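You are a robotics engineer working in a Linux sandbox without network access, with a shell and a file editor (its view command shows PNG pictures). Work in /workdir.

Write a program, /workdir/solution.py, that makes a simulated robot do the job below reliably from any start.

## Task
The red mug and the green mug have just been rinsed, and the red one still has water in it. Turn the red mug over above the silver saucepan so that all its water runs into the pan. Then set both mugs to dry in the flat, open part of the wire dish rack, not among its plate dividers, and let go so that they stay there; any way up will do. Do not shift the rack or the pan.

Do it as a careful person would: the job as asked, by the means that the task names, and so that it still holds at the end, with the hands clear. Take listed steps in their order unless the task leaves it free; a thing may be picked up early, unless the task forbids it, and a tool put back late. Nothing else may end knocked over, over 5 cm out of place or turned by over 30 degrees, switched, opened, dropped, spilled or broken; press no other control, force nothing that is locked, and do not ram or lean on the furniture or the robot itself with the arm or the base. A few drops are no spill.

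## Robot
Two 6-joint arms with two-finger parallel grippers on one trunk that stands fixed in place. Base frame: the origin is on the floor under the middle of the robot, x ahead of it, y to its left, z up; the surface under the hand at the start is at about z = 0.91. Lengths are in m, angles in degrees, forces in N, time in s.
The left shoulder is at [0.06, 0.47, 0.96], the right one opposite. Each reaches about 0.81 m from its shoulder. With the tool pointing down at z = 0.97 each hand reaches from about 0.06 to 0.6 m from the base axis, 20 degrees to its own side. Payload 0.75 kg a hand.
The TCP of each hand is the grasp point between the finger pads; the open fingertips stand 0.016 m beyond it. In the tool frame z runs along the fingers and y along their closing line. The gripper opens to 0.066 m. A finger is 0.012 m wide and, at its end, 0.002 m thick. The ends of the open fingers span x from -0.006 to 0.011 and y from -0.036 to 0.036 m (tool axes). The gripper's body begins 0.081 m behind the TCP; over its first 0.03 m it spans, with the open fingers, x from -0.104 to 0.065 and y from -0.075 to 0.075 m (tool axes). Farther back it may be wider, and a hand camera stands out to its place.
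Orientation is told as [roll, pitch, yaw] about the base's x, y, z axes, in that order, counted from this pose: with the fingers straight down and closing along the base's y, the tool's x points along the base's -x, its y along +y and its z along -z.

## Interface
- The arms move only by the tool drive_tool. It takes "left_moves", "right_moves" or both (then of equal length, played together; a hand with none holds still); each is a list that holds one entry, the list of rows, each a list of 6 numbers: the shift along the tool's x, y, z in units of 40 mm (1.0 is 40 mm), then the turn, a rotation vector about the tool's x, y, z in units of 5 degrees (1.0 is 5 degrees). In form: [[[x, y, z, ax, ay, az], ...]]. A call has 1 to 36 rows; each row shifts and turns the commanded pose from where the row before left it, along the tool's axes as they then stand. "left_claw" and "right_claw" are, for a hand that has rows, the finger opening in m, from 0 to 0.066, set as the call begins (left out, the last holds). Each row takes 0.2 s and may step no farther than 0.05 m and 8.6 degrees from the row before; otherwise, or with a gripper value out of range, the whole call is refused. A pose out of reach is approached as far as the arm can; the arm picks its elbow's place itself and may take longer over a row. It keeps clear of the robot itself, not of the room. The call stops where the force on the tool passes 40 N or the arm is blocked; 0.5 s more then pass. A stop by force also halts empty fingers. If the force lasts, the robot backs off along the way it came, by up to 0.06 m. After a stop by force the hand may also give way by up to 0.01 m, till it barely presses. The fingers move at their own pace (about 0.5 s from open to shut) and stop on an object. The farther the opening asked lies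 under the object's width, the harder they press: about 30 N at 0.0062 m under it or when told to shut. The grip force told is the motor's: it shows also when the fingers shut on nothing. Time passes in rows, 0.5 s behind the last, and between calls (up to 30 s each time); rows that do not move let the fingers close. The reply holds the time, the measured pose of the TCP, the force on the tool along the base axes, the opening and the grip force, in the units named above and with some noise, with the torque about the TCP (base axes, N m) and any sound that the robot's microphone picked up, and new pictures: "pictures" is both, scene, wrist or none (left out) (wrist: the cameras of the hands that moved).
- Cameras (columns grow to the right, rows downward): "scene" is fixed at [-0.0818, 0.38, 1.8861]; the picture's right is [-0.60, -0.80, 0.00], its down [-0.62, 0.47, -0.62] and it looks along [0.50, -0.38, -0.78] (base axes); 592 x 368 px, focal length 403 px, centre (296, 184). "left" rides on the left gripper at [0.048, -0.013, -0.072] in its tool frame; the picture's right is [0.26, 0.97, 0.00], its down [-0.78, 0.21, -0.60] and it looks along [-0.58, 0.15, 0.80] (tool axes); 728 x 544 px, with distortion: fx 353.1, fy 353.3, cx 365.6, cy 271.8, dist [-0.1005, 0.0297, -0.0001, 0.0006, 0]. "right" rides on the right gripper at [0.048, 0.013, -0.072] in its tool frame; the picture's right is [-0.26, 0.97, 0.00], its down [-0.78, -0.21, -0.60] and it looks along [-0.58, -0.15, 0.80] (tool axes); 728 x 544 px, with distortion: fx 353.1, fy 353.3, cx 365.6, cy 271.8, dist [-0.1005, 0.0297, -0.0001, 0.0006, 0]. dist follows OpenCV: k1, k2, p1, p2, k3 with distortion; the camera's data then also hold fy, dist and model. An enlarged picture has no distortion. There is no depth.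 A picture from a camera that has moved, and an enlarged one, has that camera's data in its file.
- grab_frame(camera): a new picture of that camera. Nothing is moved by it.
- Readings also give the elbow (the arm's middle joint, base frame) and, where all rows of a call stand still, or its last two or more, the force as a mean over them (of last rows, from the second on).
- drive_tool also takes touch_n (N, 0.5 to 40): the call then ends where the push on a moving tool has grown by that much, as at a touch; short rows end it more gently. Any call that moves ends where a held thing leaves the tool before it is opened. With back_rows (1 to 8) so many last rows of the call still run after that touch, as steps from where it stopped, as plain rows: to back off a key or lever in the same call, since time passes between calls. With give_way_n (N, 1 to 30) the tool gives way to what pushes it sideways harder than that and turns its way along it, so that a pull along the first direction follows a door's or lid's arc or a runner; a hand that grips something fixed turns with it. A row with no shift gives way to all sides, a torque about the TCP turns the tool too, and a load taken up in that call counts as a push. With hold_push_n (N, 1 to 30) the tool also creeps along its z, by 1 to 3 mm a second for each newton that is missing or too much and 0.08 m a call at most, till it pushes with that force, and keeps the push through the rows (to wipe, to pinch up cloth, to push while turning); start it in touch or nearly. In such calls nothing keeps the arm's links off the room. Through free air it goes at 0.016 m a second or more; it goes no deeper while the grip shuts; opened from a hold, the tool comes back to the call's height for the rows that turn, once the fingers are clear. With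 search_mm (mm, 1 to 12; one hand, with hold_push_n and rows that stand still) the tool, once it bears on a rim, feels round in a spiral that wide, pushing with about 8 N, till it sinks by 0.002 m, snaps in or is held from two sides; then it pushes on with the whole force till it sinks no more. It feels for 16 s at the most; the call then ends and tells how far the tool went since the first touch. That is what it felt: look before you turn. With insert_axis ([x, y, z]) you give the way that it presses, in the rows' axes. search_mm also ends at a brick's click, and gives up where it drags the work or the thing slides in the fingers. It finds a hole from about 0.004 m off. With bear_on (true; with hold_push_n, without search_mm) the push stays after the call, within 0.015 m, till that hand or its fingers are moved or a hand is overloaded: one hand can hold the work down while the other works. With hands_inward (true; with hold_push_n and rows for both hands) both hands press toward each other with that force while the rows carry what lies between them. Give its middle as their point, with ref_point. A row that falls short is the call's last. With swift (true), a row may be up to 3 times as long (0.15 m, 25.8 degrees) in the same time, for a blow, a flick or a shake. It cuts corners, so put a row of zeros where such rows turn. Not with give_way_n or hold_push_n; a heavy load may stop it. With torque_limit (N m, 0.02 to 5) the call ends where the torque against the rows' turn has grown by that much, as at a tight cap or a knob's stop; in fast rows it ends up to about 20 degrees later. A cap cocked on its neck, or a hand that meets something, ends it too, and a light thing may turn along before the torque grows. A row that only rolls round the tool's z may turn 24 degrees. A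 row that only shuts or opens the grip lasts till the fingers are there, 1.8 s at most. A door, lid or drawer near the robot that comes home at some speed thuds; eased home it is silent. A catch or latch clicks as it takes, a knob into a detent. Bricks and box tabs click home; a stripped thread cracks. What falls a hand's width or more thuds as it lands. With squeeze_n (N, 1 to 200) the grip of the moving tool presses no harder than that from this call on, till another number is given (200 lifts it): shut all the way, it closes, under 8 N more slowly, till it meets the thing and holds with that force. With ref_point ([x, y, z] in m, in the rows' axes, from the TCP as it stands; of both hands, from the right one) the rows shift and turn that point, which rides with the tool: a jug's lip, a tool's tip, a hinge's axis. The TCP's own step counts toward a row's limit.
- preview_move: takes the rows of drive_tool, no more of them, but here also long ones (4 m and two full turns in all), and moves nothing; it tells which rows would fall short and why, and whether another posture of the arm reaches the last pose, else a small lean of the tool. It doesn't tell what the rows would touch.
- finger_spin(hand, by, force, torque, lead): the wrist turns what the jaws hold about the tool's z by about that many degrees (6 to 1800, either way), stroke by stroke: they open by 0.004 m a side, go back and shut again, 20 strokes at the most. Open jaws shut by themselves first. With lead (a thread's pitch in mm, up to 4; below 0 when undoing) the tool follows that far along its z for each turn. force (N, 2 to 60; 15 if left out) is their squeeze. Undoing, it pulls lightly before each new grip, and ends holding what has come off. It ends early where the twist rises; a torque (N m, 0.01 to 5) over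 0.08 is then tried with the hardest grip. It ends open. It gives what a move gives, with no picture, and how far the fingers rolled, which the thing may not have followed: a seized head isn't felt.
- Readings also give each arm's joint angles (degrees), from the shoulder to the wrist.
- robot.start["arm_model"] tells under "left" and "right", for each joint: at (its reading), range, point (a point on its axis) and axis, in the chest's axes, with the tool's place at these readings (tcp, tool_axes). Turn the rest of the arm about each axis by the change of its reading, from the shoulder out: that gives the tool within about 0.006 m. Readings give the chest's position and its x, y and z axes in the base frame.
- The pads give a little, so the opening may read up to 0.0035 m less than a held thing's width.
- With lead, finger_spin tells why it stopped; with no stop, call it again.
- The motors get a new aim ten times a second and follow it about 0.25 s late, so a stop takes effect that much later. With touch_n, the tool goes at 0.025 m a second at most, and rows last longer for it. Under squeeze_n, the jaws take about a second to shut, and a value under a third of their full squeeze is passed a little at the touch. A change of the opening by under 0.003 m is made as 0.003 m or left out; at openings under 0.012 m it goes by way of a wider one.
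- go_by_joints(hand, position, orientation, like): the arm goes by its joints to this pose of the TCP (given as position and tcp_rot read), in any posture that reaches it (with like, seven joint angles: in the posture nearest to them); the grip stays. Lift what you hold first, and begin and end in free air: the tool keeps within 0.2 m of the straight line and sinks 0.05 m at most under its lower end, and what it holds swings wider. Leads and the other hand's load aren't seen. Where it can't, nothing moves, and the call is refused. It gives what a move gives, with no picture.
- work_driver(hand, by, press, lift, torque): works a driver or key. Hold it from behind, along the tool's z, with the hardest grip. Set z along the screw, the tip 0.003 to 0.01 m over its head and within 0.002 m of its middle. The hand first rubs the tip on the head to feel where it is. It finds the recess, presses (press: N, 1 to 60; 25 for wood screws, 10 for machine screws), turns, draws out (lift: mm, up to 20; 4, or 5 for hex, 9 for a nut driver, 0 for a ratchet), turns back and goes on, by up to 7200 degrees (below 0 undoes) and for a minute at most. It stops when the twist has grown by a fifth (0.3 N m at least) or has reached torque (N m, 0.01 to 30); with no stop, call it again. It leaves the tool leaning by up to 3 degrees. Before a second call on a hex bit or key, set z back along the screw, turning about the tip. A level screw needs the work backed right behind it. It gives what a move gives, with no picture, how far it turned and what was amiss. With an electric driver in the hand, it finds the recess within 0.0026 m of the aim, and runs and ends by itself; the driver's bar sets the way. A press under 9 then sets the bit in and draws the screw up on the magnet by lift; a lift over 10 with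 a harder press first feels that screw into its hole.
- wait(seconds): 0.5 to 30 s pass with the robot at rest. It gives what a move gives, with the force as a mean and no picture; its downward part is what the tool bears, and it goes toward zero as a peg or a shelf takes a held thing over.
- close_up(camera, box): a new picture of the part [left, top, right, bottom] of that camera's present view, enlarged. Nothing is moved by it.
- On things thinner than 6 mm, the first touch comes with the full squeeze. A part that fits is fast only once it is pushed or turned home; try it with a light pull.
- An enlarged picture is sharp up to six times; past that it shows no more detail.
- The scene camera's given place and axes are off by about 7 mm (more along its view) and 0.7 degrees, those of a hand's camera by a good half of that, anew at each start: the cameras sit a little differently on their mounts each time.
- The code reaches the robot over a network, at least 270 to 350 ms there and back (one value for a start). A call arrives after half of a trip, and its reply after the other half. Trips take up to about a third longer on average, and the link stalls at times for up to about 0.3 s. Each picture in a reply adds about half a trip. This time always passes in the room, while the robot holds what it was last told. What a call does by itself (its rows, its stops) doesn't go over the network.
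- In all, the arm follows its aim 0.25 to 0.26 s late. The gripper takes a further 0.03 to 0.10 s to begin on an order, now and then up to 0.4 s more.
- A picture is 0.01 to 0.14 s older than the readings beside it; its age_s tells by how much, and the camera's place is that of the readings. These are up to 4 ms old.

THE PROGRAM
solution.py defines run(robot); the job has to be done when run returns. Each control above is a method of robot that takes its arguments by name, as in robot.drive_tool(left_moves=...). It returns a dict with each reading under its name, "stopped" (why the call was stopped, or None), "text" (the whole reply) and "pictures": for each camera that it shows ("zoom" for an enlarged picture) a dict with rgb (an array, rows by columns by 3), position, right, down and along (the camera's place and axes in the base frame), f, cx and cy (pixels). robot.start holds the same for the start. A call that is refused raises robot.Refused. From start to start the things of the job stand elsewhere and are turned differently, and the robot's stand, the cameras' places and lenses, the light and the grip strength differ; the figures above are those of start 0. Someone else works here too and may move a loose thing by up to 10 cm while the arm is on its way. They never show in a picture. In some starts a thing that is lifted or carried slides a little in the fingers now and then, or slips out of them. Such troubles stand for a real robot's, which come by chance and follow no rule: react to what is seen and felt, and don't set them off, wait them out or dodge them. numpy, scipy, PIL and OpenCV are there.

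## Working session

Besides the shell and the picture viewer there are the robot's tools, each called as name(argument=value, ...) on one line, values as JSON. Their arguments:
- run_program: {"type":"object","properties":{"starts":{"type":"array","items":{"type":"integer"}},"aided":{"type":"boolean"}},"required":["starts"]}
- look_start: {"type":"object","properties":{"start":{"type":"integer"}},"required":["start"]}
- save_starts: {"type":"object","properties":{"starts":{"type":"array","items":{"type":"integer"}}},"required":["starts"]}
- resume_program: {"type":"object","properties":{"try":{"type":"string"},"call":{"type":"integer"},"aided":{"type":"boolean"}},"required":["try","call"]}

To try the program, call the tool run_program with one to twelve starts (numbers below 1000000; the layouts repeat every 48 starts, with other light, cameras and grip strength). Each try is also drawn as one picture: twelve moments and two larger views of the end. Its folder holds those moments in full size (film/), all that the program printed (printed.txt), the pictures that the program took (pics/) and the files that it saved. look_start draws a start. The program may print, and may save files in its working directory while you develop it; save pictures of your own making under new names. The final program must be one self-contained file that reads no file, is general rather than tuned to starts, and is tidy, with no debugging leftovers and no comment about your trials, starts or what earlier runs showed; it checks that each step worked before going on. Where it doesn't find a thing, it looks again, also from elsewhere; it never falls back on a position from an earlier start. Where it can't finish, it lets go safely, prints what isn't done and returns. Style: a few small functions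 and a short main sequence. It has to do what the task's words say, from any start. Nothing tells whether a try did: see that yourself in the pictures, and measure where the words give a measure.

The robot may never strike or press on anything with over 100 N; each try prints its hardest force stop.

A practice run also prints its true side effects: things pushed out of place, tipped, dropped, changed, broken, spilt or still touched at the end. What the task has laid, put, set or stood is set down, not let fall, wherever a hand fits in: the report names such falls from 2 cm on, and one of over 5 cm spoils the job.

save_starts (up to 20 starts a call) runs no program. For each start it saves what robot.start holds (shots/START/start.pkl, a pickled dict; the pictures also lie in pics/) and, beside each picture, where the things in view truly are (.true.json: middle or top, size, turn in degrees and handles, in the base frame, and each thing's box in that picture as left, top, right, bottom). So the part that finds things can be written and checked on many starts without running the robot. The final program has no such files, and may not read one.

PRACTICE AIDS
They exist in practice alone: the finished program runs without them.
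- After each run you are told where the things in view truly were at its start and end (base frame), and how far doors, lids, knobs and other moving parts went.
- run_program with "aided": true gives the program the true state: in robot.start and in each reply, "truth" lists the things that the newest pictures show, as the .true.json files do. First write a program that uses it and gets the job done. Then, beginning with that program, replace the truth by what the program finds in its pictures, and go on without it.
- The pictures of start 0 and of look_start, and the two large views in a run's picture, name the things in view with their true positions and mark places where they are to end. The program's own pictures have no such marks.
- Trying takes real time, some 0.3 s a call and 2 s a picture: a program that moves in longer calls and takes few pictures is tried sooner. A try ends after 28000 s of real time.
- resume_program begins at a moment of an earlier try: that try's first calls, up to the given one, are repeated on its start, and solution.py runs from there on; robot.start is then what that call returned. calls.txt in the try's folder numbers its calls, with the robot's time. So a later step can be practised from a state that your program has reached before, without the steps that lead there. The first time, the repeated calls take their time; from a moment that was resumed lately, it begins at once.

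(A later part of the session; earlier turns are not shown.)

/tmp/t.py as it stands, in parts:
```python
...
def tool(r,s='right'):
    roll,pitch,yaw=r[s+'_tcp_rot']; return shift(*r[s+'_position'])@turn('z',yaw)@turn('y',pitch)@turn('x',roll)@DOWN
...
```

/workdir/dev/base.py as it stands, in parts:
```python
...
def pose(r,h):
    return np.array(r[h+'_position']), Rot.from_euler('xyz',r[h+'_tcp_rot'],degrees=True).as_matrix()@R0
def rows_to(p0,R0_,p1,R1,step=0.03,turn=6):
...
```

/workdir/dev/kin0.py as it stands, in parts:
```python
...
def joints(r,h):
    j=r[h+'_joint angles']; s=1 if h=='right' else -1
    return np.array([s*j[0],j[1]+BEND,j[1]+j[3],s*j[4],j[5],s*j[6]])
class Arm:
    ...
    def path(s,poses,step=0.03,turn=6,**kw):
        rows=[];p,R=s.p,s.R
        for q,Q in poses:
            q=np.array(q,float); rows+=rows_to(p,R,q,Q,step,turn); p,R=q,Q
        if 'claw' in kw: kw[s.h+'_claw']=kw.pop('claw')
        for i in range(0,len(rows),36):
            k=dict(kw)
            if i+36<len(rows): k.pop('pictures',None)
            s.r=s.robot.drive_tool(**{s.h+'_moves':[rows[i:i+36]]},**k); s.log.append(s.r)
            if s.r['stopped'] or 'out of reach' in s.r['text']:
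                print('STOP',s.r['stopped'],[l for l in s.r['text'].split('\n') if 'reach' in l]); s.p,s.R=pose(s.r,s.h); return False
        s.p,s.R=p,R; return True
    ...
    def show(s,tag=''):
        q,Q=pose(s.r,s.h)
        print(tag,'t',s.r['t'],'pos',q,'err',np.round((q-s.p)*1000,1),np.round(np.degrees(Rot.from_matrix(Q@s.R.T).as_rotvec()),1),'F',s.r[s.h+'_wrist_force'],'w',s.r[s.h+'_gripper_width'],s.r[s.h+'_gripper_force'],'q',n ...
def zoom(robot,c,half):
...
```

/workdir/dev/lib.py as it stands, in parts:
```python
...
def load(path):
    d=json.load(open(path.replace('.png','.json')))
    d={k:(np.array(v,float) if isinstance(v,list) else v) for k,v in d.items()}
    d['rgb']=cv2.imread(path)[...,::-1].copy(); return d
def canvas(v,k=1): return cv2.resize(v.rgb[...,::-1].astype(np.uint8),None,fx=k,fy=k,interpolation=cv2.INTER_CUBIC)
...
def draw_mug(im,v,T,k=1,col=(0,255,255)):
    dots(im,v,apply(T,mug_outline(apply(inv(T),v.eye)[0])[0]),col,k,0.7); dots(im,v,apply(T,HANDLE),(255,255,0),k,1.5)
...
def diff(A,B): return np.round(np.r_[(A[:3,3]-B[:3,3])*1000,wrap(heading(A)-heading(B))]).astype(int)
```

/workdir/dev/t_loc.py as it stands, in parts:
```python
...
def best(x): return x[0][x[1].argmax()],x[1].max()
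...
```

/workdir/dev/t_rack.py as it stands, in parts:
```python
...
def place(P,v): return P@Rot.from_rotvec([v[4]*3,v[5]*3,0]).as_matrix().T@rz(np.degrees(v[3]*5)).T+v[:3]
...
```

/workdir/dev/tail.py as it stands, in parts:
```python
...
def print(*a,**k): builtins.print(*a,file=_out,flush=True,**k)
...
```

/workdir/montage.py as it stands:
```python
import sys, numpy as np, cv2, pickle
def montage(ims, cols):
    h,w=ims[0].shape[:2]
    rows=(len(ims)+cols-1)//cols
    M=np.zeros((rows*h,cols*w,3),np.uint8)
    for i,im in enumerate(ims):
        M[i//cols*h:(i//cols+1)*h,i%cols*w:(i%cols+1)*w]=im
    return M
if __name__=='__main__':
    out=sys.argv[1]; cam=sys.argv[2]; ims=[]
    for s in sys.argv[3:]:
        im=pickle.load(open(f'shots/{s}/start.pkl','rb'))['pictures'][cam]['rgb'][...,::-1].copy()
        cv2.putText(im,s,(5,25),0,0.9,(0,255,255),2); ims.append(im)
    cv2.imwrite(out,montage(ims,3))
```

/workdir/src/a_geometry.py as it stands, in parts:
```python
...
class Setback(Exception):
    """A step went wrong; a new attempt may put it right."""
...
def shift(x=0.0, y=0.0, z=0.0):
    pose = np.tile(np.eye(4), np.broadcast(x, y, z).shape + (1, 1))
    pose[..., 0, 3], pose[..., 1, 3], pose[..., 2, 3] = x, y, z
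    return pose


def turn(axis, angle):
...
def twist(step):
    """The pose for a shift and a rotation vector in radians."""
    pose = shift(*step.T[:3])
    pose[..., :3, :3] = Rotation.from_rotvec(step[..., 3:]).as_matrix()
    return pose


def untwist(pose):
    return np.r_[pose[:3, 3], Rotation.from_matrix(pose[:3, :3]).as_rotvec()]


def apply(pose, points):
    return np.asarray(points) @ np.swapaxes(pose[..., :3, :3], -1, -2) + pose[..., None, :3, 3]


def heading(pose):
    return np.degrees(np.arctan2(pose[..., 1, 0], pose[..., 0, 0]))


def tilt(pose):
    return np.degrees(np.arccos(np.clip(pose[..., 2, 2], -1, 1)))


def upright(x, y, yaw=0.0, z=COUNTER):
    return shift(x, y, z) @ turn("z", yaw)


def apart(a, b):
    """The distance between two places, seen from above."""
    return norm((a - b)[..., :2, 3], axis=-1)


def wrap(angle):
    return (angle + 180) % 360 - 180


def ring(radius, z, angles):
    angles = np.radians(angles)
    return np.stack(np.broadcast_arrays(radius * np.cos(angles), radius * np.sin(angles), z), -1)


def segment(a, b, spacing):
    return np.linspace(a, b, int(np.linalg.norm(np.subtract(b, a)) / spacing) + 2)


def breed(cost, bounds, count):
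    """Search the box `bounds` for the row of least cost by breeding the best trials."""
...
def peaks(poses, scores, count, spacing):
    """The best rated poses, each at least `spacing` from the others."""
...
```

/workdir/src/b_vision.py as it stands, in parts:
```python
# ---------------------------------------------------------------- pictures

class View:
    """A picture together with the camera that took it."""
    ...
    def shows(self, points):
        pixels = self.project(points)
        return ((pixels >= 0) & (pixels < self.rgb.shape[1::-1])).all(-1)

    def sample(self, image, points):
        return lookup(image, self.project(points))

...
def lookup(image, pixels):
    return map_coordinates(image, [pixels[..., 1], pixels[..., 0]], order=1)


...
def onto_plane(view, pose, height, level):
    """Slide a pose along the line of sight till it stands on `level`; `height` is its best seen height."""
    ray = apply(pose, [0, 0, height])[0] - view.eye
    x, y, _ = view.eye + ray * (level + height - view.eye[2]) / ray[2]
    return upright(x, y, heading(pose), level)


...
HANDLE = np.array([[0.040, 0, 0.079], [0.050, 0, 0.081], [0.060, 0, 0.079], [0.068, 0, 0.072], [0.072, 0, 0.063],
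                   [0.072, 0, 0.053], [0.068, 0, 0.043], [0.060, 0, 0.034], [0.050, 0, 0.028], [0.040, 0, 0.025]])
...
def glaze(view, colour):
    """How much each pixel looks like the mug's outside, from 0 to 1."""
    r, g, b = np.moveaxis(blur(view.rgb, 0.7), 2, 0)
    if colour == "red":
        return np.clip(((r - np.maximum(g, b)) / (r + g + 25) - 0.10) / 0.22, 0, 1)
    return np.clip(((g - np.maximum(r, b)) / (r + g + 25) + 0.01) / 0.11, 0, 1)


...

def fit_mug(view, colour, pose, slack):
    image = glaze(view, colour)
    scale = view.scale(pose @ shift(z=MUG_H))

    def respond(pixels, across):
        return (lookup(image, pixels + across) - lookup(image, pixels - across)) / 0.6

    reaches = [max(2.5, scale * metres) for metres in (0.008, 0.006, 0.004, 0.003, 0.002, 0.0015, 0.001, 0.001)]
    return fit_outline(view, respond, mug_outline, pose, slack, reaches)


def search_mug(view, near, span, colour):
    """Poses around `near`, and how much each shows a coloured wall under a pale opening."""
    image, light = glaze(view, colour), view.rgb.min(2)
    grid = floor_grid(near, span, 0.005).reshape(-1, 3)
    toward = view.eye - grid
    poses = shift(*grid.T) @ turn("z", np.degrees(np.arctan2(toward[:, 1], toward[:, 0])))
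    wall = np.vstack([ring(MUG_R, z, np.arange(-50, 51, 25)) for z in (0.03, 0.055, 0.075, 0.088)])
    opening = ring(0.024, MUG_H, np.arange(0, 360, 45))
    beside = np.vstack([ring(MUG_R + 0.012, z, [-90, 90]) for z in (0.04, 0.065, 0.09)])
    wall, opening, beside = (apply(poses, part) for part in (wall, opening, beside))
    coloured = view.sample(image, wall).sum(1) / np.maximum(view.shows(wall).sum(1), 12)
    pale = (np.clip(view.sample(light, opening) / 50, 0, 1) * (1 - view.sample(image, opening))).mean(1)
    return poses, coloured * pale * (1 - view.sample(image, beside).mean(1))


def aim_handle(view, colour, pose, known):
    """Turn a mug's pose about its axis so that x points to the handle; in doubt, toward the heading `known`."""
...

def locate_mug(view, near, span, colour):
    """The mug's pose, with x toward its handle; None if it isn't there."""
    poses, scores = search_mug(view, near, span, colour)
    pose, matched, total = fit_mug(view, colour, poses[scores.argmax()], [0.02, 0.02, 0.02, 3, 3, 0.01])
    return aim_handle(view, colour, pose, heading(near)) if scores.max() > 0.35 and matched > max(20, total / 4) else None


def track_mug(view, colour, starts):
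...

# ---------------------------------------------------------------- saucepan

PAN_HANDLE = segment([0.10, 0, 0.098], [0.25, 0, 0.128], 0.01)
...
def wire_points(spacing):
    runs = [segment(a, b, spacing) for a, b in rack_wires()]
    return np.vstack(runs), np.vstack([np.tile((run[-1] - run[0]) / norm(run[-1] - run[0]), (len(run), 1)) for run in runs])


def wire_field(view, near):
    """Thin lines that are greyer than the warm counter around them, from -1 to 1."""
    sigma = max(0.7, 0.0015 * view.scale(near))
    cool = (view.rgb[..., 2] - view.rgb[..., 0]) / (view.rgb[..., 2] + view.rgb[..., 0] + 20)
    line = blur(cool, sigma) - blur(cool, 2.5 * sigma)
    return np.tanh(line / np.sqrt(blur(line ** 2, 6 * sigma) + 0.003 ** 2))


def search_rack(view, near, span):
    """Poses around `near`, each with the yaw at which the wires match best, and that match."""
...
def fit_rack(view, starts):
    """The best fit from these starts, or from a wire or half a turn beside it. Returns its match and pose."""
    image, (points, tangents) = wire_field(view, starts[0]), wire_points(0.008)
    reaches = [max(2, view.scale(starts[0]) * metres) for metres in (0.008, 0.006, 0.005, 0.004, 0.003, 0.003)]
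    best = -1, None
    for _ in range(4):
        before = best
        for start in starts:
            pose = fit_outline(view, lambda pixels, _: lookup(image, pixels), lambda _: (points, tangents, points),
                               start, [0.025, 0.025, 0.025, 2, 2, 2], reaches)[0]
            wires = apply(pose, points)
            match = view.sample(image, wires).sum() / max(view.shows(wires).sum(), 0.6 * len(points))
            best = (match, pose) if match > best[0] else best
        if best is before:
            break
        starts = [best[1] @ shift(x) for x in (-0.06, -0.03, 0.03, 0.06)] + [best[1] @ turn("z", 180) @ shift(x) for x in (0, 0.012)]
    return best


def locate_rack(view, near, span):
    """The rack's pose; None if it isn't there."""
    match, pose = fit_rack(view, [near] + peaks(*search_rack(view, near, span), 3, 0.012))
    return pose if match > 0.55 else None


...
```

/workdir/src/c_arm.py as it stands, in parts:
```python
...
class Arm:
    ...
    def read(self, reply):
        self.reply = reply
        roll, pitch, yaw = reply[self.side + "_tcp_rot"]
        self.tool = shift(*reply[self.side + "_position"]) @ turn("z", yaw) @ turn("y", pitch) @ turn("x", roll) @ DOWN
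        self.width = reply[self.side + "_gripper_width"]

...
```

```bash
cd /workdir && cat > dev/t_hand2.py <<'E'
exec(open('/workdir/dev/lib.py').read())
H=pickle.load(open('dev/hand.pkl','rb'))
ims=[]
for s,out in H.items():
    for h in out:
        if h['tag']!='stage0': continue
        v=View(h['pic']); c=h['colour']
        tcp=np.array(h['reply'][h['side']+'_position'])
        t=min([t for t in h['truth'] if t['name']=='mug'],key=lambda t:norm(np.array(t['centre'])-tcp))
        T=upright(*t['centre'][:2],t['yaw'])@shift(-0.019)
        near=T@shift(0.02,0.01)
        if locate_mug(v,near,0.12,c) is not None: continue
        P,S=search_mug(v,near,0.12,c); B=P[S.argmax()]; F,m,n=fit_mug(v,c,B,[0.02,0.02,0.02,3,3,0.01])
        print(s,c,'%.2f'%S.max(),diff(B,T),m,n,diff(F,T),'true score %.2f'%S[apart(P,T)<0.015].max())
        im=canvas(v); draw_mug(im,v,F); ims.append(cv2.resize(im,(364,272),interpolation=cv2.INTER_AREA))
cv2.imwrite('v/a.png',montage(ims,4))
D=pickle.load(open('dev/survey.pkl','rb'))
d=D[14]; v=View(d['zooms'][3]); tr=d['truth']
for span in(0.05,0.1):
    P,S=search_rack(v,upright(*tr['rack'][:2,3]),span); C=peaks(P,S,5,0.012); print([diff(c,tr['rack'])[[0,1,3]] for c in C],S.max())
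    m,T=fit_rack(v,C[:3]); print(m,diff(onto_plane(v,T,0.05,COUNTER),tr['rack']))
E
python dev/t_hand2.py
```

```text
2 red 0.23 [14 -7  0 20] 74 132 [-4 -2  2 20] true score 0.21
2 red 0.32 [ 14 -16   0 -84] 62 145 [  1  -2   6 -84] true score 0.31
4 red 0.31 [   1   14    0 -162] 73 145 [  -5   11   12 -162] true score 0.31
9 green 0.76 [ 54  57   0 102] 17 128 [ 54  59  -1 102] true score 0.69
14 red 0.74 [ 27  -9   0 -71] 4 173 [ 29 -13  -4 -71] true score 0.64
14 red 0.24 [ -48 -110    0  145] 11 131 [ -54 -112    0  145] true score 0.00
45 red 0.25 [-1 13  0 29] 64 140 [-8 12 12 29] true score 0.25
[array([ 10,  31, 179]), array([-26,  34, 179]), array([  43,   28, -180]), array([10, 13, -1]), array([ 28,  28, 179])] 0.21932226
0.7258452444365531 [12 20  0 -1]
[array([   8,   29, -180]), array([ 62,  74, -91]), array([ -28,   35, -180]), array([ 44,  26, 179]), array([ 62,  26, 179])] 0.2105494
0.7257278772659632 [12 20  0 -1]
```

View /workdir/v/a.png

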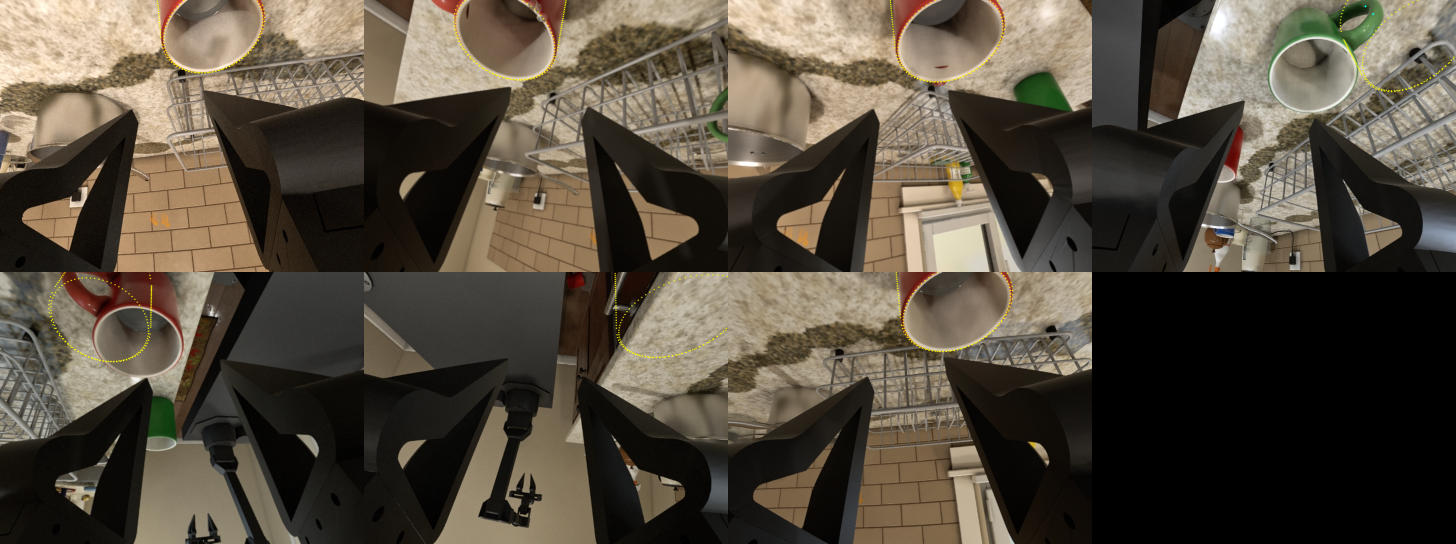

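```bash
cd /workdir && python - <<'E'
p='src/b_vision.py'; s=open(p).read()
a=s.index('def locate_mug('); b=s.index('# ---------------------------------------------------------------- saucepan')
s=s[:a]+'''def locate_mug(view, near, span, colour):
    """The mug's pose, with x toward its handle; None if it isn't there."""
    pose = fit_mug(view, colour, peaks(*search_mug(view, near, span, colour), 4, 0.02) + [near], [0.02, 0.02, 0.02, 3, 3, 0.01])
    return None if pose is None else aim_handle(view, colour, pose, heading(near))


'''+s[b:]
a=s.index('def fit_mug('); b=s.index('def search_mug(')
s=s[:a]+'''def fit_mug(view, colour, starts, slack, share=0.25):
    """The best fit of the mug's outline from these starts; None if less than `share` of it is found."""
    image, scale = glaze(view, colour), view.scale(starts[0] @ shift(z=MUG_H))
    reaches = [max(2.5, scale * metres) for metres in (0.008, 0.006, 0.004, 0.003, 0.002, 0.0015, 0.001, 0.001)]

    def respond(pixels, across):
        return (lookup(image, pixels + across) - lookup(image, pixels - across)) / 0.6

    fits = [fit_outline(view, respond, mug_outline, start, slack, reaches) for start in starts]
    pose, matched, total = max(fits, key=lambda fit: fit[1])
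    return pose if matched > share * max(total, 120) else None


'''+s[b:]
s=s.replace('''    match, pose = fit_rack(view, [near] + peaks(*search_rack(view, near, span), 3, 0.012))
''','''    starts = peaks(*search_rack(view, near, span), 5, 0.012)
    match, pose = fit_rack(view, starts + [start @ turn("z", 180) @ shift(0.006) for start in starts])
''')
open(p,'w').write(s)
E
cat > dev/t_hand.py <<'E'
exec(open('/workdir/dev/lib.py').read())
H=pickle.load(open('dev/hand.pkl','rb'))
last=[0,0]
_fo=fit_outline
def fit_outline(*a):
    r=_fo(*a)
    if r[1]>last[0]: last[:]=r[1:]
    return r
def cnt():
    r=f"{last[0]}/{last[1]}"; last[:]=0,0; return r
for tag,span in(('inspect',0.12),('stage0',0.04)):
  for s,out in H.items():
    o=[]
    for h in out:
        if h['tag']!=tag: continue
        v=View(h['pic']); c=h['colour']
        tcp=np.array(h['reply'][h['side']+'_position'])
        M=[t for t in h['truth'] if t['name']=='mug' and t['centre'][1]>-0.35 and t['centre'][2]<0.97]
        P=locate_mug(v,upright(*min(M,key=lambda t:norm(np.array(t['centre'])-tcp))['centre'][:2]),span,c)
        if P is None: o.append(f'{c} None {cnt()}'); continue
        t=min(M,key=lambda t:norm(np.array(t['centre'])-P[:3,3]))
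        T=upright(*t['centre'][:2],t['yaw'])@shift(-0.019)
        o.append(f"{c} {diff(P@shift(z=MUG_H),T@shift(z=MUG_H)).tolist()} {cnt()}")
    print(tag,s,*o,sep=' | ')
D=pickle.load(open('dev/survey.pkl','rb'))
for s,d in D.items():
    tr=d['truth']; o=[]
    v=View(d['zooms'][3]); t=time.time(); P=locate_rack(v,upright(*tr['rack'][:2,3]),0.05); o.append(f"rack {P is not None and diff(onto_plane(v,P,0.05,COUNTER),tr['rack'])[[0,1,3]]} {time.time()-t:.1f}"); cnt()
    for key,v in(('z',View(d['zooms'][3])),('h',View(d['lrack']))):
        for c in('red','green'):
            for near in (tr['rack']@shift(0,0.2),):
                P=locate_mug(v,near,0.15,c); o.append(f"{key}{c} {P is not None} {cnt()}")
    print(s,*o,sep=' | ')
E
python dev/t_hand.py
```

```text
inspect | 0 | red [4, -3, 6, 1] 100/214 | green [-7, -2, 7, 2] 160/214 | red [-7, 2, 7, 2] 109/213
inspect | 2 | red [2, 1, 7, 2] 115/214 | green [0, -2, 8, -1] 100/214 | red [-1, -3, 8, 1] 108/214
inspect | 4 | red [-3, 8, 12, 1] 128/214 | green [3, 1, 6, -3] 175/214 | red [5, -3, 5, 0] 82/214
inspect | 8 | red [0, -1, 9, -4] 114/214 | green [0, 6, 6, 1] 144/214 | red [1, 3, 6, 2] 128/214
inspect | 9 | red [-12, -4, 8, 2] 98/214 | green [5, -3, 5, 1] 159/214 | red [1, -7, 5, -3] 110/214
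inspect | 14 | red [-4, -2, 4, -1] 99/214 | green [-11, -2, 4, -2] 171/213 | red None 7/214
inspect | 18 | red [-6, -12, -1, 0] 106/214 | green [-9, 2, 4, 1] 96/214 | red [-8, 6, 3, 2] 173/214
inspect | 27 | red [-5, -3, 9, 4] 121/214 | green [8, 19, 6, 4] 137/214
inspect | 35 | red [-8, -4, 5, -1] 95/214 | green [-4, 10, 2, 3] 157/213 | red [-2, 14, 5, 2] 121/214
inspect | 40 | red [-7, -5, 10, -2] 145/214 | green [-6, 5, 7, -2] 157/213
inspect | 44 | red [-7, -1, 6, 2] 111/214 | green [-1, 5, 6, -1] 131/214 | red [0, 7, 5, -6] 124/213
inspect | 45 | red [0, 1, 10, -1] 117/214 | green [15, 4, 3, -2] 100/214
stage0 | 0 | red [1, -1, 7, 2] 75/151 | green [-3, -3, 8, 3] 164/199 | red [-5, 1, 10, 17] 85/187
stage0 | 2 | red [-5, -3, 2, -168] 76/132 | green [-2, 0, 6, 0] 71/156 | red [-2, 0, 6, 107] 59/144
stage0 | 4 | red [-6, 8, 12, -5] 72/145 | green [-1, 4, 0, -133] 105/172 | red [3, -8, 1, -4] 88/214
stage0 | 8 | red [-3, -1, 7, 127] 101/175 | green [-2, 4, 2, -134] 111/182 | red [-1, 2, 1, 56] 105/182
stage0 | 9 | red [-9, -5, 6, 40] 89/172 | green [5, -5, 6, 2] 159/213 | red [3, 0, 5, -1] 112/176
stage0 | 14 | red [-1, -2, 3, -3] 75/197 | green [-6, 0, 2, 7] 119/183 | red None 0/0
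stage0 | 18 | red [0, -12, 2, 0] 82/188 | green [-2, -2, 7, 9] 85/190 | red [-3, 0, 7, 4] 128/191
stage0 | 27 | red [-4, 2, 7, 4] 108/167 | green [3, 11, 6, 3] 141/214
stage0 | 35 | red [-2, -1, 3, -1] 114/196 | green [-4, 3, -1, -3] 114/188 | red [-1, 5, 4, 0] 71/175
stage0 | 40 | red [0, -7, 9, -3] 131/207 | green [-7, 3, 6, -1] 156/180
stage0 | 44 | red [-8, -9, -1, -134] 108/170 | green [-1, 2, 4, 20] 81/188 | red [-1, 6, 6, -5] 97/187
stage0 | 45 | red [-10, 9, 11, -172] 64/140 | green [17, 3, 9, -6] 106/197
0 | rack [30  5  0] 3.1 | zred False 0/0 | zgreen False 21/213 | hred False 0/0 | hgreen False 21/214
2 | rack [7 2 0] 3.0 | zred False 0/0 | zgreen False 12/213 | hred False 0/0 | hgreen False 6/214
4 | rack [ 19 -15   0] 3.0 | zred False 4/208 | zgreen True 180/214 | hred False 0/0 | hgreen False 1/184
8 | rack [3 2 1] 2.4 | zred True 128/206 | zgreen True 115/213 | hred False 0/0 | hgreen False 0/0
9 | rack [ -7 -10   0] 1.9 | zred False 0/0 | zgreen False 23/209 | hred False 0/0 | hgreen False 19/214
14 | rack [12 20 -1] 2.0 | zred False 1/213 | zgreen True 135/213 | hred False 0/0 | hgreen False 0/0
18 | rack [27 -3  0] 1.9 | zred True 121/213 | zgreen True 82/167 | hred False 0/0 | hgreen False 0/0
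27 | rack [  2 -10   0] 1.9 | zred False 4/214 | zgreen False 11/214 | hred False 0/0 | hgreen False 0/0
35 | rack [-4 -8  0] 2.0 | zred False 19/214 | zgreen True 119/214 | hred False 2/148 | hgreen False 0/0
40 | rack [19 11  0] 2.4 | zred False 21/213 | zgreen False 32/214 | hred False 0/0 | hgreen False 9/214
44 | rack False 2.0 | zred False 6/214 | zgreen True 119/213 | hred False 0/0 | hgreen False 0/0
45 | rack [2 3 0] 3.1 | zred False 0/0 | zgreen False 0/0 | hred False 0/0 | hgreen False 13/213
```

```bash
cd /workdir && cat > dev/t_rk4.py <<'E'
exec(open('/workdir/dev/lib.py').read())
D=pickle.load(open('dev/survey.pkl','rb'))
for s in (44,14,35):
    d=D[s]; v=View(d['zooms'][3]); tr=d['truth']
    P,S=search_rack(v,upright(*tr['rack'][:2,3]),0.05); C=peaks(P,S,6,0.012); print(s,[(diff(c,tr['rack'])[[0,1,3]].tolist(),round(float(S[apart(P,c).argmin()]),3)) for c in C])
    image,(points,tangents)=wire_field(v,C[0]),wire_points(0.008)
    reaches = [max(2, v.scale(C[0]) * m) for m in (0.008, 0.006, 0.005, 0.004, 0.003, 0.003)]
    for c in C+[c@turn('z',180)@shift(0.006) for c in C]:
        pose = fit_outline(v, lambda p, _: lookup(image, p), lambda _: (points, tangents, points), c, [0.025, 0.025, 0.025, 2, 2, 2], reaches)[0]
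        w=apply(pose,points); print('   ',diff(c,tr['rack'])[[0,1,3]],diff(onto_plane(v,pose,0.05,COUNTER),tr['rack'])[[0,1,3]],'%.2f'%(v.sample(image,w).sum()/max(v.shows(w).sum(),0.6*len(points))))
E
python dev/t_rk4.py
```

```text
44 [([-14, -26, 2], 0.279), ([-14, 34, 2], 0.258), ([-2, -26, 2], 0.25), ([-2, 34, 2], 0.248), ([-14, 4, 2], 0.247), ([-32, -26, 2], 0.243)]
    [-14 -26   2] [-13 -27   1] 0.35
    [-14  34   2] [-11  34   0] 0.35
    [ -2 -26   2] [ -4 -27   2] 0.31
    [-2 34  2] [-7 34  1] 0.43
    [-14   4   2] [-12   4   0] 0.54
    [-32 -26   2] [-32 -26   1] 0.27
    [ -14  -32 -178] [ -13  -26 -179] 0.22
    [ -14   28 -178] [ -13   33 -180] 0.23
    [  -2  -32 -178] [  -3  -26 -178] 0.17
    [  -2   28 -178] [  -3   33 -180] 0.20
    [ -14   -2 -178] [ -13   -1 -179] 0.27
    [ -32  -32 -178] [ -32  -27 -178] 0.12
14 [([10, 31, 179], 0.219), ([-26, 34, 179], 0.192), ([43, 28, -180], 0.186), ([10, 13, -1], 0.167), ([28, 28, 179], 0.163), ([7, -11, 0], 0.157)]
    [ 10  31 179] [  9  30 180] 0.28
    [-26  34 179] [-27  34 180] 0.22
    [  43   28 -180] [ 44  30 180] 0.15
    [10 13 -1] [12 20 -1] 0.73
    [ 28  28 179] [ 28  28 179] 0.18
    [  7 -11   0] [  9 -11  -1] 0.55
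    [11 37 -1] [14 36  0] 0.37
    [-25  40  -1] [-27  39   0] 0.20
    [43 34  0] [44 32  0] 0.15
    [  9   7 179] [  11    7 -180] 0.28
    [29 34 -1] [27 34  0] 0.11
    [   7  -17 -180] [   8  -18 -179] 0.20
35 [([-5, 22, 0], 0.298), ([-5, -11, 0], 0.29), ([-2, -38, 0], 0.284), ([-5, 49, 0], 0.24), ([22, -38, 0], 0.205), ([-5, -26, 180], 0.198)]
    [-5 22  0] [-5 22  0] 0.60
    [ -5 -11   0] [-4 -8  0] 0.77
    [ -2 -38   0] [ -3 -39   0] 0.57
    [-5 49  0] [-5 52  0] 0.60
    [ 22 -38   0] [ 24 -38   0] 0.32
    [ -5 -26 180] [ -3 -29 179] 0.37
    [ -5  16 180] [ -4  17 179] 0.19
    [ -5 -17 180] [ -3 -16 179] 0.24
    [ -2 -44 180] [ -3 -47 179] 0.17
    [ -5  43 180] [ -5  42 179] 0.20
    [ 22 -44 180] [ 23 -47 180] 0.11
    [ -5 -20   0] [ -3 -22  -1] 0.35
```

```bash
cd /workdir && python - <<'E'
p='src/b_vision.py'; s=open(p).read()
s=s.replace('''        starts = [best[1] @ shift(x) for x in (-0.06, -0.03, 0.03, 0.06)] + [best[1] @ turn("z", 180) @ shift(x) for x in (0, 0.012)]
''','''        starts = [*best[1] @ shift([-0.06, -0.03, 0, 0.03, 0.06]), *best[1] @ turn("z", 180) @ shift([0, 0.012])]
''')
s=s.replace('''    for _ in range(4):
        before = best''','''    for _ in range(5):
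        before = best[0]''').replace('''        if best is before:''','''        if best[0] < before + 0.01:''')
s=s.replace('''    starts = peaks(*search_rack(view, near, span), 5, 0.012)
    match, pose = fit_rack(view, starts + [start @ turn("z", 180) @ shift(0.006) for start in starts])
''','''    match, pose = fit_rack(view, peaks(*search_rack(view, near, span), 8, 0.012))
''')
open(p,'w').write(s)
E
cat > dev/t_rk5.py <<'E'
exec(open('/workdir/dev/lib.py').read())
D=pickle.load(open('dev/survey.pkl','rb'))
_fr=fit_rack
def fit_rack(*a):
    global M; r=_fr(*a); M=r[0]; return r
rng=np.random.default_rng(int(sys.argv[1]))
for s,d in D.items():
    tr=d['truth']; o=[]
    for k in range(3):
        v=View(d['zooms'][3] if k<2 or d['zend'] is None else d['zend']); P=locate_rack(v,upright(*tr['rack'][:2,3]+rng.uniform(-0.04,0.04,2)),(0.07,0.12,0.12)[k]); o.append(f"{M:.2f} {P is not None and diff(onto_plane(v,P,0.05,COUNTER),tr['rack'])[[0,1,3]]}")
    print(s,*o,sep=' | ')
E
(python dev/t_rk5.py 1 > /tmp/a.txt & python dev/t_rk5.py 2 > /tmp/b.txt; wait); paste /tmp/a.txt /tmp/b.txt
```

```text
0 | 0.81 [30  5  0] | 0.81 [30  5  0] | 0.70 [30  5  0]	0 | 0.81 [30  5  0] | 0.81 [30  5  0] | 0.70 [30  5  0]
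2 | 0.82 [7 2 0] | 0.82 [7 2 0] | 0.70 [7 2 0]	2 | 0.82 [7 2 0] | 0.82 [7 2 0] | 0.70 [7 2 0]
4 | 0.77 [ 19 -16   0] | 0.77 [ 19 -16   0] | 0.67 [ 18 -16   0]	4 | 0.77 [ 19 -16   0] | 0.77 [ 19 -16   0] | 0.67 [ 18 -16   0]
8 | 0.74 [3 2 1] | 0.74 [3 2 1] | 0.66 [3 2 1]	8 | 0.74 [3 2 1] | 0.74 [3 2 1] | 0.66 [3 2 1]
9 | 0.78 [ -7 -10   0] | 0.78 [ -7 -10   0] | 0.70 [-32 -10  -1]	9 | 0.78 [ -7 -10   0] | 0.78 [ -7 -10   0] | 0.70 [-32 -10  -1]
14 | 0.73 [12 20 -1] | 0.73 [12 20 -1] | 0.73 [12 20 -1]	14 | 0.73 [12 20 -1] | 0.73 [12 20 -1] | 0.73 [12 20 -1]
18 | 0.76 [27 -3  0] | 0.76 [27 -3  0] | 0.66 [27 -3  0]	18 | 0.76 [27 -3  0] | 0.76 [27 -3  0] | 0.66 [27 -3  0]
27 | 0.83 [  2 -10   0] | 0.83 [  2 -10   0] | 0.73 [  2 -10   0]	27 | 0.83 [  2 -10   0] | 0.83 [  2 -10   0] | 0.73 [  2 -10   0]
35 | 0.77 [-4 -8  0] | 0.77 [-4 -8  0] | 0.65 [-4 -8  0]	35 | 0.77 [-4 -8  0] | 0.77 [-4 -8  0] | 0.65 [-4 -8  0]
40 | 0.67 [19 11  0] | 0.67 [19 11  0] | 0.57 [19 11  0]	40 | 0.67 [19 11  0] | 0.67 [19 11  0] | 0.57 [19 11  0]
44 | 0.62 [-8  4  1] | 0.62 [-8  4  0] | 0.56 [-8  4  0]	44 | 0.62 [-8  4  0] | 0.62 [-8  4  0] | 0.56 [-8  4  0]
45 | 0.81 [2 3 0] | 0.81 [2 3 0] | 0.72 [2 4 0]	45 | 0.81 [2 3 0] | 0.81 [2 3 0] | 0.72 [2 4 0]
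```

```bash
cd /workdir && sed -i 's/return pose if match > 0.55 else None/return pose if match > 0.48 else None/' src/b_vision.py && python - <<'E'
import pickle
D=pickle.load(open('/workdir/dev/survey.pkl','rb'))
print([t for t in D[9]['tend'] if t['name']=='dish rack'], D[9]['truth']['rack'][:3,3])
E
cat > src/c_arm.py <<'E'


# ---------------------------------------------------------------- arms
# Joints: base yaw, upper arm and forearm from the vertical, forearm roll, wrist bend, tool roll.
# Moving things are sets of balls (x, y, z, radius).

UPPER_ARM, FOREARM, HAND = 0.3059, 0.300, 0.1997
DOWN = turn("y", 180)
ROW_UNITS = np.repeat([0.04, np.radians(5)], 3)
CARRY_HEIGHT = 0.155
HAND_BALLS = np.array(
    [(0, side * y, z, r) for side in (-1, 1)
     for y, z, r in ((0.019, 0.009, 0.008), (0.022, -0.01, 0.013), (0.027, -0.033, 0.02), (0.03, -0.058, 0.027))]
    + [(0.005, y, -0.089, 0.028) for y in (-0.058, -0.02, 0.02, 0.058)]
    + [(0.054, -0.015, -0.085, 0.018), (0.054, 0.015, -0.085, 0.018), (-0.065, 0, -0.12, 0.03), (-0.095, 0, -0.12, 0.032),
       (0, 0, -0.14, 0.04), (0, 0, -0.2, 0.045)])
MUG_BALLS = np.array([(*point, 0.004) for z in (0.004, MUG_H - 0.004) for point in ring(0.035, z, np.arange(0, 360, 30))]
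                     + [(0, 0, z, MUG_R) for z in (0.039, 0.056)] + [(*point, 0.007) for point in HANDLE[1:-1:2]])


def headroom(poses, balls):
    """The height of the lowest ball over the counter."""
    return (apply(poses, balls[:, :3])[..., 2] - balls[:, 3]).min(-1) - COUNTER


def forward(shoulder, joints):
    yaw, upper, fore, roll, bend, spin = np.moveaxis(joints, -1, 0)
    elbow = shift(*shoulder) @ turn("z", yaw) @ turn("y", upper) @ shift(z=UPPER_ARM) @ turn("y", fore - upper)
    return elbow @ shift(z=FOREARM) @ turn("z", roll) @ turn("y", bend) @ turn("z", spin) @ shift(z=HAND)


def inverse(shoulder, tool):
    """Joints for tool poses, and how far each is from the nearest limit (below 0: out of reach)."""
    x, y, z = np.moveaxis(tool[..., :3, 3] - HAND * tool[..., :3, 2] - shoulder, -1, 0)
    out, far = np.hypot(x, y), np.sqrt(x * x + y * y + z * z)

    def corner(a, b, opposite):
        return np.degrees(np.arccos(np.clip((a * a + b * b - opposite ** 2) / (2 * a * b), -1, 1)))

    yaw = np.degrees(np.arctan2(y, x))
    upper = np.degrees(np.arctan2(out, z)) - corner(UPPER_ARM, far, FOREARM)
    elbow = 180 - corner(UPPER_ARM, FOREARM, far)
    wrist = turn("y", -upper - elbow) @ turn("z", -yaw) @ tool
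    roll = np.degrees(np.arctan2(wrist[..., 1, 2], wrist[..., 0, 2]))
    spin = np.degrees(np.arctan2(wrist[..., 2, 1], -wrist[..., 2, 0]))
    bend = tilt(wrist)
    short = 300 * np.maximum(far - UPPER_ARM - FOREARM, 0)
    room = np.min([110 - np.abs(yaw), upper + 35, 78 - upper, elbow - 10 - short, 140 - elbow,
                   172 - np.abs(roll), 172 - np.abs(spin), bend - 10, 124 - bend], 0)
    return np.stack([yaw, upper, upper + elbow, roll, bend, spin], -1), room


def between(a, b, metres, degrees):
    """Poses from a (left out) straight to b, in steps no longer than these."""
    step = untwist(inv(a) @ b)
    count = max(1, int(np.ceil(max(norm(step[:3]) / metres, np.degrees(norm(step[3:])) / degrees))))
    return [a @ twist(step * (i + 1) / count) for i in range(count)]


class Arm:
    """`goal` is where the tool should be, `aim` what the soft joints are told for that, `tool` where it is.

    `load` is the colour of the mug in the hand, and `grasp` the tool's pose in that mug's frame.
    """

    def __init__(self, robot, side):
        self.robot, self.side, self.load, self.grasp = robot, side, None, None
        self.offset, self.bias = np.zeros(3), np.zeros(6)
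        self.shoulder = np.add(robot.start["arm_model"][side]["point"][1], robot.start["chest position"])
        self.read(robot.start)
        self.goal = self.aim = self.tool
        self.mount = inv(self.tool) @ View(robot.start["pictures"][side]).pose
        self.aside = self.joints(self.tool) + [np.copysign(80, self.shoulder[1]), 0, 0, 0, 0, 0]

    def read(self, reply):
        self.reply, self.width = reply, reply[self.side + "_gripper_width"]
        roll, pitch, yaw = reply[self.side + "_tcp_rot"]
        self.tool = upright(*(reply[self.side + "_position"] + self.offset)[:2], yaw, reply[self.side + "_position"][2] + self.offset[2])
        self.tool = self.tool @ turn("y", pitch) @ turn("x", roll) @ DOWN

    def correct(self, error):
        """Shift all that the arm knows of its own place."""
        self.offset, self.shoulder = self.offset + error, self.shoulder + error
        self.goal, self.aim, self.tool = shift(*error) @ [self.goal, self.aim, self.tool]

    def joints(self, poses):
        return inverse(self.shoulder, np.asarray(poses))[0]

    def onward(self, poses):
        """The rest of a path, after the pose nearest to the tool."""
        nearest = norm((poses - self.tool) * [HAND, HAND, HAND, 1], axis=(1, 2)).argmin()
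        return poses[min(nearest + 1, len(poses) - 1):]

    def drive(self, poses, metres, degrees, **options):
        """One run through the poses. Returns why it fell short, or None."""
        path = [self.aim]
        for pose in forward(self.shoulder, self.joints(poses) + self.bias):
            path += between(path[-1], pose, metres, degrees)
        rows = [(untwist(inv(a) @ b) / ROW_UNITS).tolist() for a, b in zip(path, path[1:])]
        for first in range(0, len(rows), 36):
            self.read(self.robot.drive_tool(**{self.side + "_moves": [rows[first:first + 36]]}, **options))
            self.aim = self.tool
            if self.reply["stopped"]:
                return self.reply["stopped"]
            if "out of reach" in self.reply["text"]:
                position, turned, like = (self.reply[self.side + key] for key in ("_position", "_tcp_rot", "_joint angles"))
                self.read(self.robot.go_by_joints(hand=self.side, position=position, orientation=turned, like=like))
                return "a pose is out of reach"
        self.aim = path[-1]

    def follow(self, poses, metres=0.03, degrees=6.0, claw=None):
        """Drive through the poses. A nearly straight arm misjudges force and reach, so there it tries again."""
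        for _ in range(3):
            stop = self.drive(poses, metres, degrees, **({} if claw is None else {self.side + "_claw": claw}))
            self.goal = self.tool if stop else poses[-1]
            if self.load and (self.width < 0.0015 or "left the tool" in str(stop)):
                self.load = None
                raise Setback("the mug is not in the fingers")
            if not stop:
                return
            if self.reply["stopped"] and np.diff(self.joints(self.tool))[1] > 45:
                break
            poses = self.onward(np.asarray(poses))
        raise Setback(stop)

    def trim(self):
        """Learn from the tool's lag how much the joints sag."""
        self.bias = np.clip(self.bias + 0.8 * (self.joints(self.goal) - self.joints(self.tool)), -6, 6)

    def settle(self, tolerance):
        for _ in range(3):
            if norm(self.goal[:3, 3] - self.tool[:3, 3]) > tolerance:
                self.trim()
                self.follow([self.goal] * 2)

    def swing(self, target, claw=None):
        """Go joint by joint, above everything on the counter and without swaying a held mug."""
        a, b = self.joints([self.goal, target])
        poses = forward(self.shoulder, np.linspace(a, b, int(np.abs(b - a).max() / 4) + 2))
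        if self.load:
            axes = poses[:, :3, :3] @ self.grasp[2, :3]
            for pose, axis, wanted in zip(poses, axes, np.linspace(axes[0], axes[-1], len(axes))):
                wrist = pose[:3, 3] - HAND * pose[:3, 2]
                pose[:3, :3] = Rotation.align_vectors([wanted], [axis])[0].as_matrix() @ pose[:3, :3]
                pose[:3, 3] = wrist + HAND * pose[:3, 2]
        room = np.minimum(headroom(poses, HAND_BALLS), headroom(poses @ inv(self.grasp), MUG_BALLS) if self.load else 1)
        self.follow([*shift(z=np.maximum(CARRY_HEIGHT - room, 0)) @ poses, target], claw=claw)

    def park(self):
        if not self.load and np.abs(self.joints(self.goal) - self.aside).max() > 5:
            self.swing(forward(self.shoulder, self.aside))

    def look(self):
        return View(self.robot.grab_frame(camera=self.side)["pictures"][self.side], self.offset)
E
python - <<'E'
p='/workdir/src/c_arm.py'; s=open(p).read()
s=s.replace('''        self.tool = upright(*(reply[self.side + "_position"] + self.offset)[:2], yaw, reply[self.side + "_position"][2] + self.offset[2])
        self.tool = self.tool @ turn("y", pitch) @ turn("x", roll) @ DOWN
''','''        place = shift(*reply[self.side + "_position"] + self.offset)
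        self.tool = place @ turn("z", yaw) @ turn("y", pitch) @ turn("x", roll) @ DOWN
''')
open(p,'w').write(s)
E
cat > src/d_plan.py <<'E'


# ---------------------------------------------------------------- planning
# A plan is rated by its margins (0 is the limit, 1 is comfortable) and a cost. Standing things are solid under their top.

CELL, CORNER = 0.005, np.array([0.1, -0.6, COUNTER])


def top_surface(name):
    if name == "rack":
        dividers = np.vstack([segment([-0.167, y, 0.099], [0.101, y, 0.099], 0.003) for y in np.arange(-0.003, 0.1, 0.003)])
        return np.vstack([dividers, wire_points(0.003)[0] + [0, 0, 0.002]])
    radius, height, handle = (PAN_R, PAN_H, PAN_HANDLE) if name == "pan" else (MUG_R, MUG_H, HANDLE)
    body = ring(np.linspace(0, radius, 30)[:, None], height, np.arange(0, 360, 2)).reshape(-1, 3)
    bar = [segment(a, b, 0.003) + [0.004, y, 0.005] for a, b in zip(handle, handle[1:]) for y in np.linspace(-0.008, 0.008, 5)]
    return np.vstack([body, *bar])


def distance_field(places, but):
    """The distance to the nearest thing but one, on a grid over the counter; below 0 inside them."""
    top = np.zeros((190, 240))
    for name in places.keys() - {but}:
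        points = apply(places[name], top_surface(name)) - CORNER
        points = points[points[:, 2] > RACK_FLOOR + 0.01]
        cells = np.clip(np.round(points[:, :2] / CELL).astype(int), 0, np.array(top.shape) - 1)
        np.maximum.at(top, tuple(cells.T), points[:, 2])
    solid = np.arange(50) * CELL < top[..., None]
    return (distance_transform_edt(~solid) - distance_transform_edt(solid)) * CELL


def gap(field, poses, balls):
    cells = np.moveaxis((apply(poses, balls[:, :3]) - CORNER) / CELL, -1, 0)
    return (map_coordinates(field, cells, order=1, mode="nearest") - balls[:, 3]).min(-1)


def optimise(rate, bounds, count, leeway=0.0):
    """The best parameters within `bounds`; None if they break a margin by more than `leeway`."""
    def judge(trials):
        margins, cost = rate(*trials.T[..., None])
        least = np.stack([margin.min(1) for margin in margins], 1)
        return np.where(least > 0, np.exp(-2 * np.abs(least)), 3 - 8 * least).sum(1) + cost[:, 0], least

    best = breed(lambda trials: judge(trials)[0], bounds, count)
    return best if judge(best[None])[1].min() > -leeway else None


def reach_margins(arm, tools):
    joints, room = inverse(arm.shoulder, tools)
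    return [room / 10, (60 - np.abs(np.diff(joints, axis=-2)).max(-1)) / 20]


def bearing(arm, pose):
    return np.degrees(np.arctan2(pose[..., 1, 3] - arm.shoulder[1], pose[..., 0, 3] - arm.shoulder[0]))


def plan_look(arm, target, distance, aside):
    """A tool pose whose camera sees the target from above, clear of the fingers."""
    def pose(azimuth, slant, far):
        sight = shift(*target[:3, 3] + [0, 0, 0.055]) @ turn("z", bearing(arm, target) + azimuth) @ turn("y", -slant)
        return sight @ shift(z=far * distance) @ turn("y", -14) @ DOWN @ turn("z", 90) @ inv(arm.mount)

    def rate(azimuth, slant, far):
        tools = pose(azimuth, slant, far)
        margins = [inverse(arm.shoulder, tools)[1] / 10, (headroom(tools, HAND_BALLS) - CARRY_HEIGHT) / 0.02]
        return margins, ((azimuth - aside) / 30) ** 2 + ((slant - 25) / 40) ** 2 + 4 * (far - 1) ** 2

    best = optimise(rate, [(-50, 50), (15, 75), (0.8, 3)], 300)
    if best is None:
        raise Setback(f"the {arm.side} hand gets no view of that place")
    return pose(*best)


def pinch(azimuth, side, lean):
    """The tool in a mug's frame, pinching the wall at the rim and leaning along it."""
    tip = shift(0.0003 * lean, np.sign(side) * 0.036, MUG_H - 0.028 + 0.00026 * lean)
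    return turn("z", azimuth) @ tip @ turn("y", -lean) @ DOWN @ shift(-0.0025, 0, -0.016)


def way_in(mug, grasp):
    """Tool poses from a distance at which the camera sees the whole rim down to the pinch."""
    return shift(z=[0.03, 0.024, 0.012, 0]) @ mug @ grasp @ shift(z=[-0.065, -0.025, 0, 0])


def way_up(arm, spot, back, low_pitch=0.0, high_pitch=0.0):
    """Mug poses from a spot to carrying height; drawing back and pitching the mug keep far spots in reach."""
    rise = np.linspace(0, 1, 7)
    pitch = low_pitch + (high_pitch - low_pitch) * np.minimum(1.5 * rise, 1)
    height = (COUNTER + CARRY_HEIGHT - spot[..., 2, 3]) * rise + MUG_R * np.sin(np.radians(pitch))
    facing = upright(spot[..., 0, 3], spot[..., 1, 3], bearing(arm, spot), spot[..., 2, 3])
    return facing @ shift(-back * rise ** 2, 0, height) @ turn("y", -pitch) @ inv(facing) @ spot


class Putting:
    """Standing a held mug in a rectangle of `frame`, as near as may be to the line y = `side`."""

    def __init__(self, arm, field, frame, half_x, half_y, side, pitch):
        self.arm, self.field, self.frame, self.side = arm, field, frame, side
        self.bounds = [(-half_x, half_x), (-half_y, half_y), (-170, 170), (0, 0.12), (0, 0.4 * pitch), (0, pitch)]

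    def path(self, grasp, x, y, azimuth, *way):
        spot = self.frame @ shift(x, y)
        yaw = bearing(self.arm, spot) + azimuth - heading(grasp @ DOWN)
        return way_up(self.arm, upright(spot[..., 0, 3], spot[..., 1, 3], yaw, spot[..., 2, 3]), *way)[..., ::-1, :, :]

    def rate(self, grasp, x, y, azimuth, back, low_pitch, high_pitch):
        mugs = self.path(grasp, x, y, azimuth, back, low_pitch, high_pitch)
        margins = [(gap(self.field, mugs, MUG_BALLS) - 0.006) / 0.01, (gap(self.field, mugs @ grasp, HAND_BALLS) - 0.006) / 0.015]
        cost = 2 * np.abs(mugs[:, -1:, 1, 3] - self.side) + back + low_pitch / 40 + high_pitch / 200
        return margins + reach_margins(self.arm, mugs @ grasp), cost


class Pouring:
    """Turning a held mug over, with its lowest lip away from the fingers and above the pan's middle."""
    bounds = [(-200, 200), (-150, 150), (0, 150), (-20, 60), (0, 0.12)]

    def __init__(self, arm, field, pan):
        self.arm, self.field, self.pan = arm, field, pan

    def path(self, grasp, azimuth, swerve, first_lip, last_lip, back):
        part = np.linspace(0, 1, 16)
        ahead = heading(grasp @ DOWN)
        side = np.sign((turn("z", -ahead) @ grasp)[..., 1, 3])
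        lip = ahead - side * (first_lip + (last_lip - first_lip) * part)
        short = back * np.interp(part, [0, 0.2, 0.5], [1, 0.3, 0])
        mugs = (upright(*self.pan[:2, 3], bearing(self.arm, self.pan)) @ shift(-short) @ turn("z", azimuth + swerve * part)
                @ shift(-0.01) @ turn("y", 145 * part) @ shift(-MUG_R, 0, -MUG_H) @ turn("z", -lip))
        floor = np.interp(part, [0, 0.3], [CARRY_HEIGHT, PAN_H + 0.04])
        return shift(z=np.maximum(floor - headroom(mugs, MUG_BALLS), CARRY_HEIGHT - headroom(mugs @ grasp, HAND_BALLS))) @ mugs

    def rate(self, grasp, *columns):
        mugs = self.path(grasp, *columns)
        rim = ring(MUG_R, MUG_H, np.arange(0, 360, 10))
        heights = apply(mugs[:, 4:12], rim)[..., 2]
        lips = rim[heights.argmin(-1)]
        fingers = (norm(lips - grasp[..., :3, 3], axis=-1) - 0.05) / 0.015
        handle = (norm(lips - HANDLE[0], axis=-1) - 0.018) / 0.012
        travel = np.abs(np.diff(self.arm.joints(mugs @ grasp), axis=1)).max(-1).sum(1, keepdims=True)
        drop = heights.min(-1).mean(1, keepdims=True) - COUNTER - PAN_H
        return reach_margins(self.arm, mugs @ grasp) + [fingers, handle], 8 * drop + travel / 400 + 2 * columns[-1]


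def plan_grasp(mug, use):
    """A pinch that also serves the use, and how far to draw back on lifting. None if there is none."""
    def grasp_for(azimuth, side, lean):
        return pinch(bearing(use.arm, mug) + azimuth - heading(mug), side, lean)

    def rate(azimuth, side, lean, back, *rest):
        grasp, mugs = grasp_for(azimuth, side, lean), way_up(use.arm, mug, back)
        from_handle = np.abs(wrap(heading(grasp @ DOWN) + np.sign(side) * (90 + lean / 3))) - 35 - lean / 3
        mug_gap, tools = gap(use.field, mugs, MUG_BALLS), np.concatenate([way_in(mug, grasp), mugs @ grasp], 1)
        margins, cost = use.rate(grasp, *rest)
        margins += reach_margins(use.arm, tools) + [
            from_handle / 15, (gap(use.field, tools, HAND_BALLS) - 0.006) / 0.015,
            (mug_gap - np.minimum(mug_gap[:, :1], 0.02) + 0.01) / 0.008]
        return margins, cost + back + (lean / 60) ** 2

    best = optimise(rate, [(-170, 170), (-1, 1), (0, 35), (0, 0.12)] + use.bounds, 1500)
    return None if best is None else (grasp_for(*best[:3]), best[3])


def plan_path(use):
    """The held mug's poses for this use, from carrying height on. None if the grasp doesn't allow it."""
    best = optimise(partial(use.rate, use.arm.grasp), use.bounds, 600, leeway=0.3)
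    return None if best is None else use.path(use.arm.grasp, *best)
E
```

```text
[{'name': 'dish rack', 'top': [0.562, 0.2, 0.934], 'size': [0.38, 0.134], 'yaw': -90.0}] [0.67 0.2  0.91]
```

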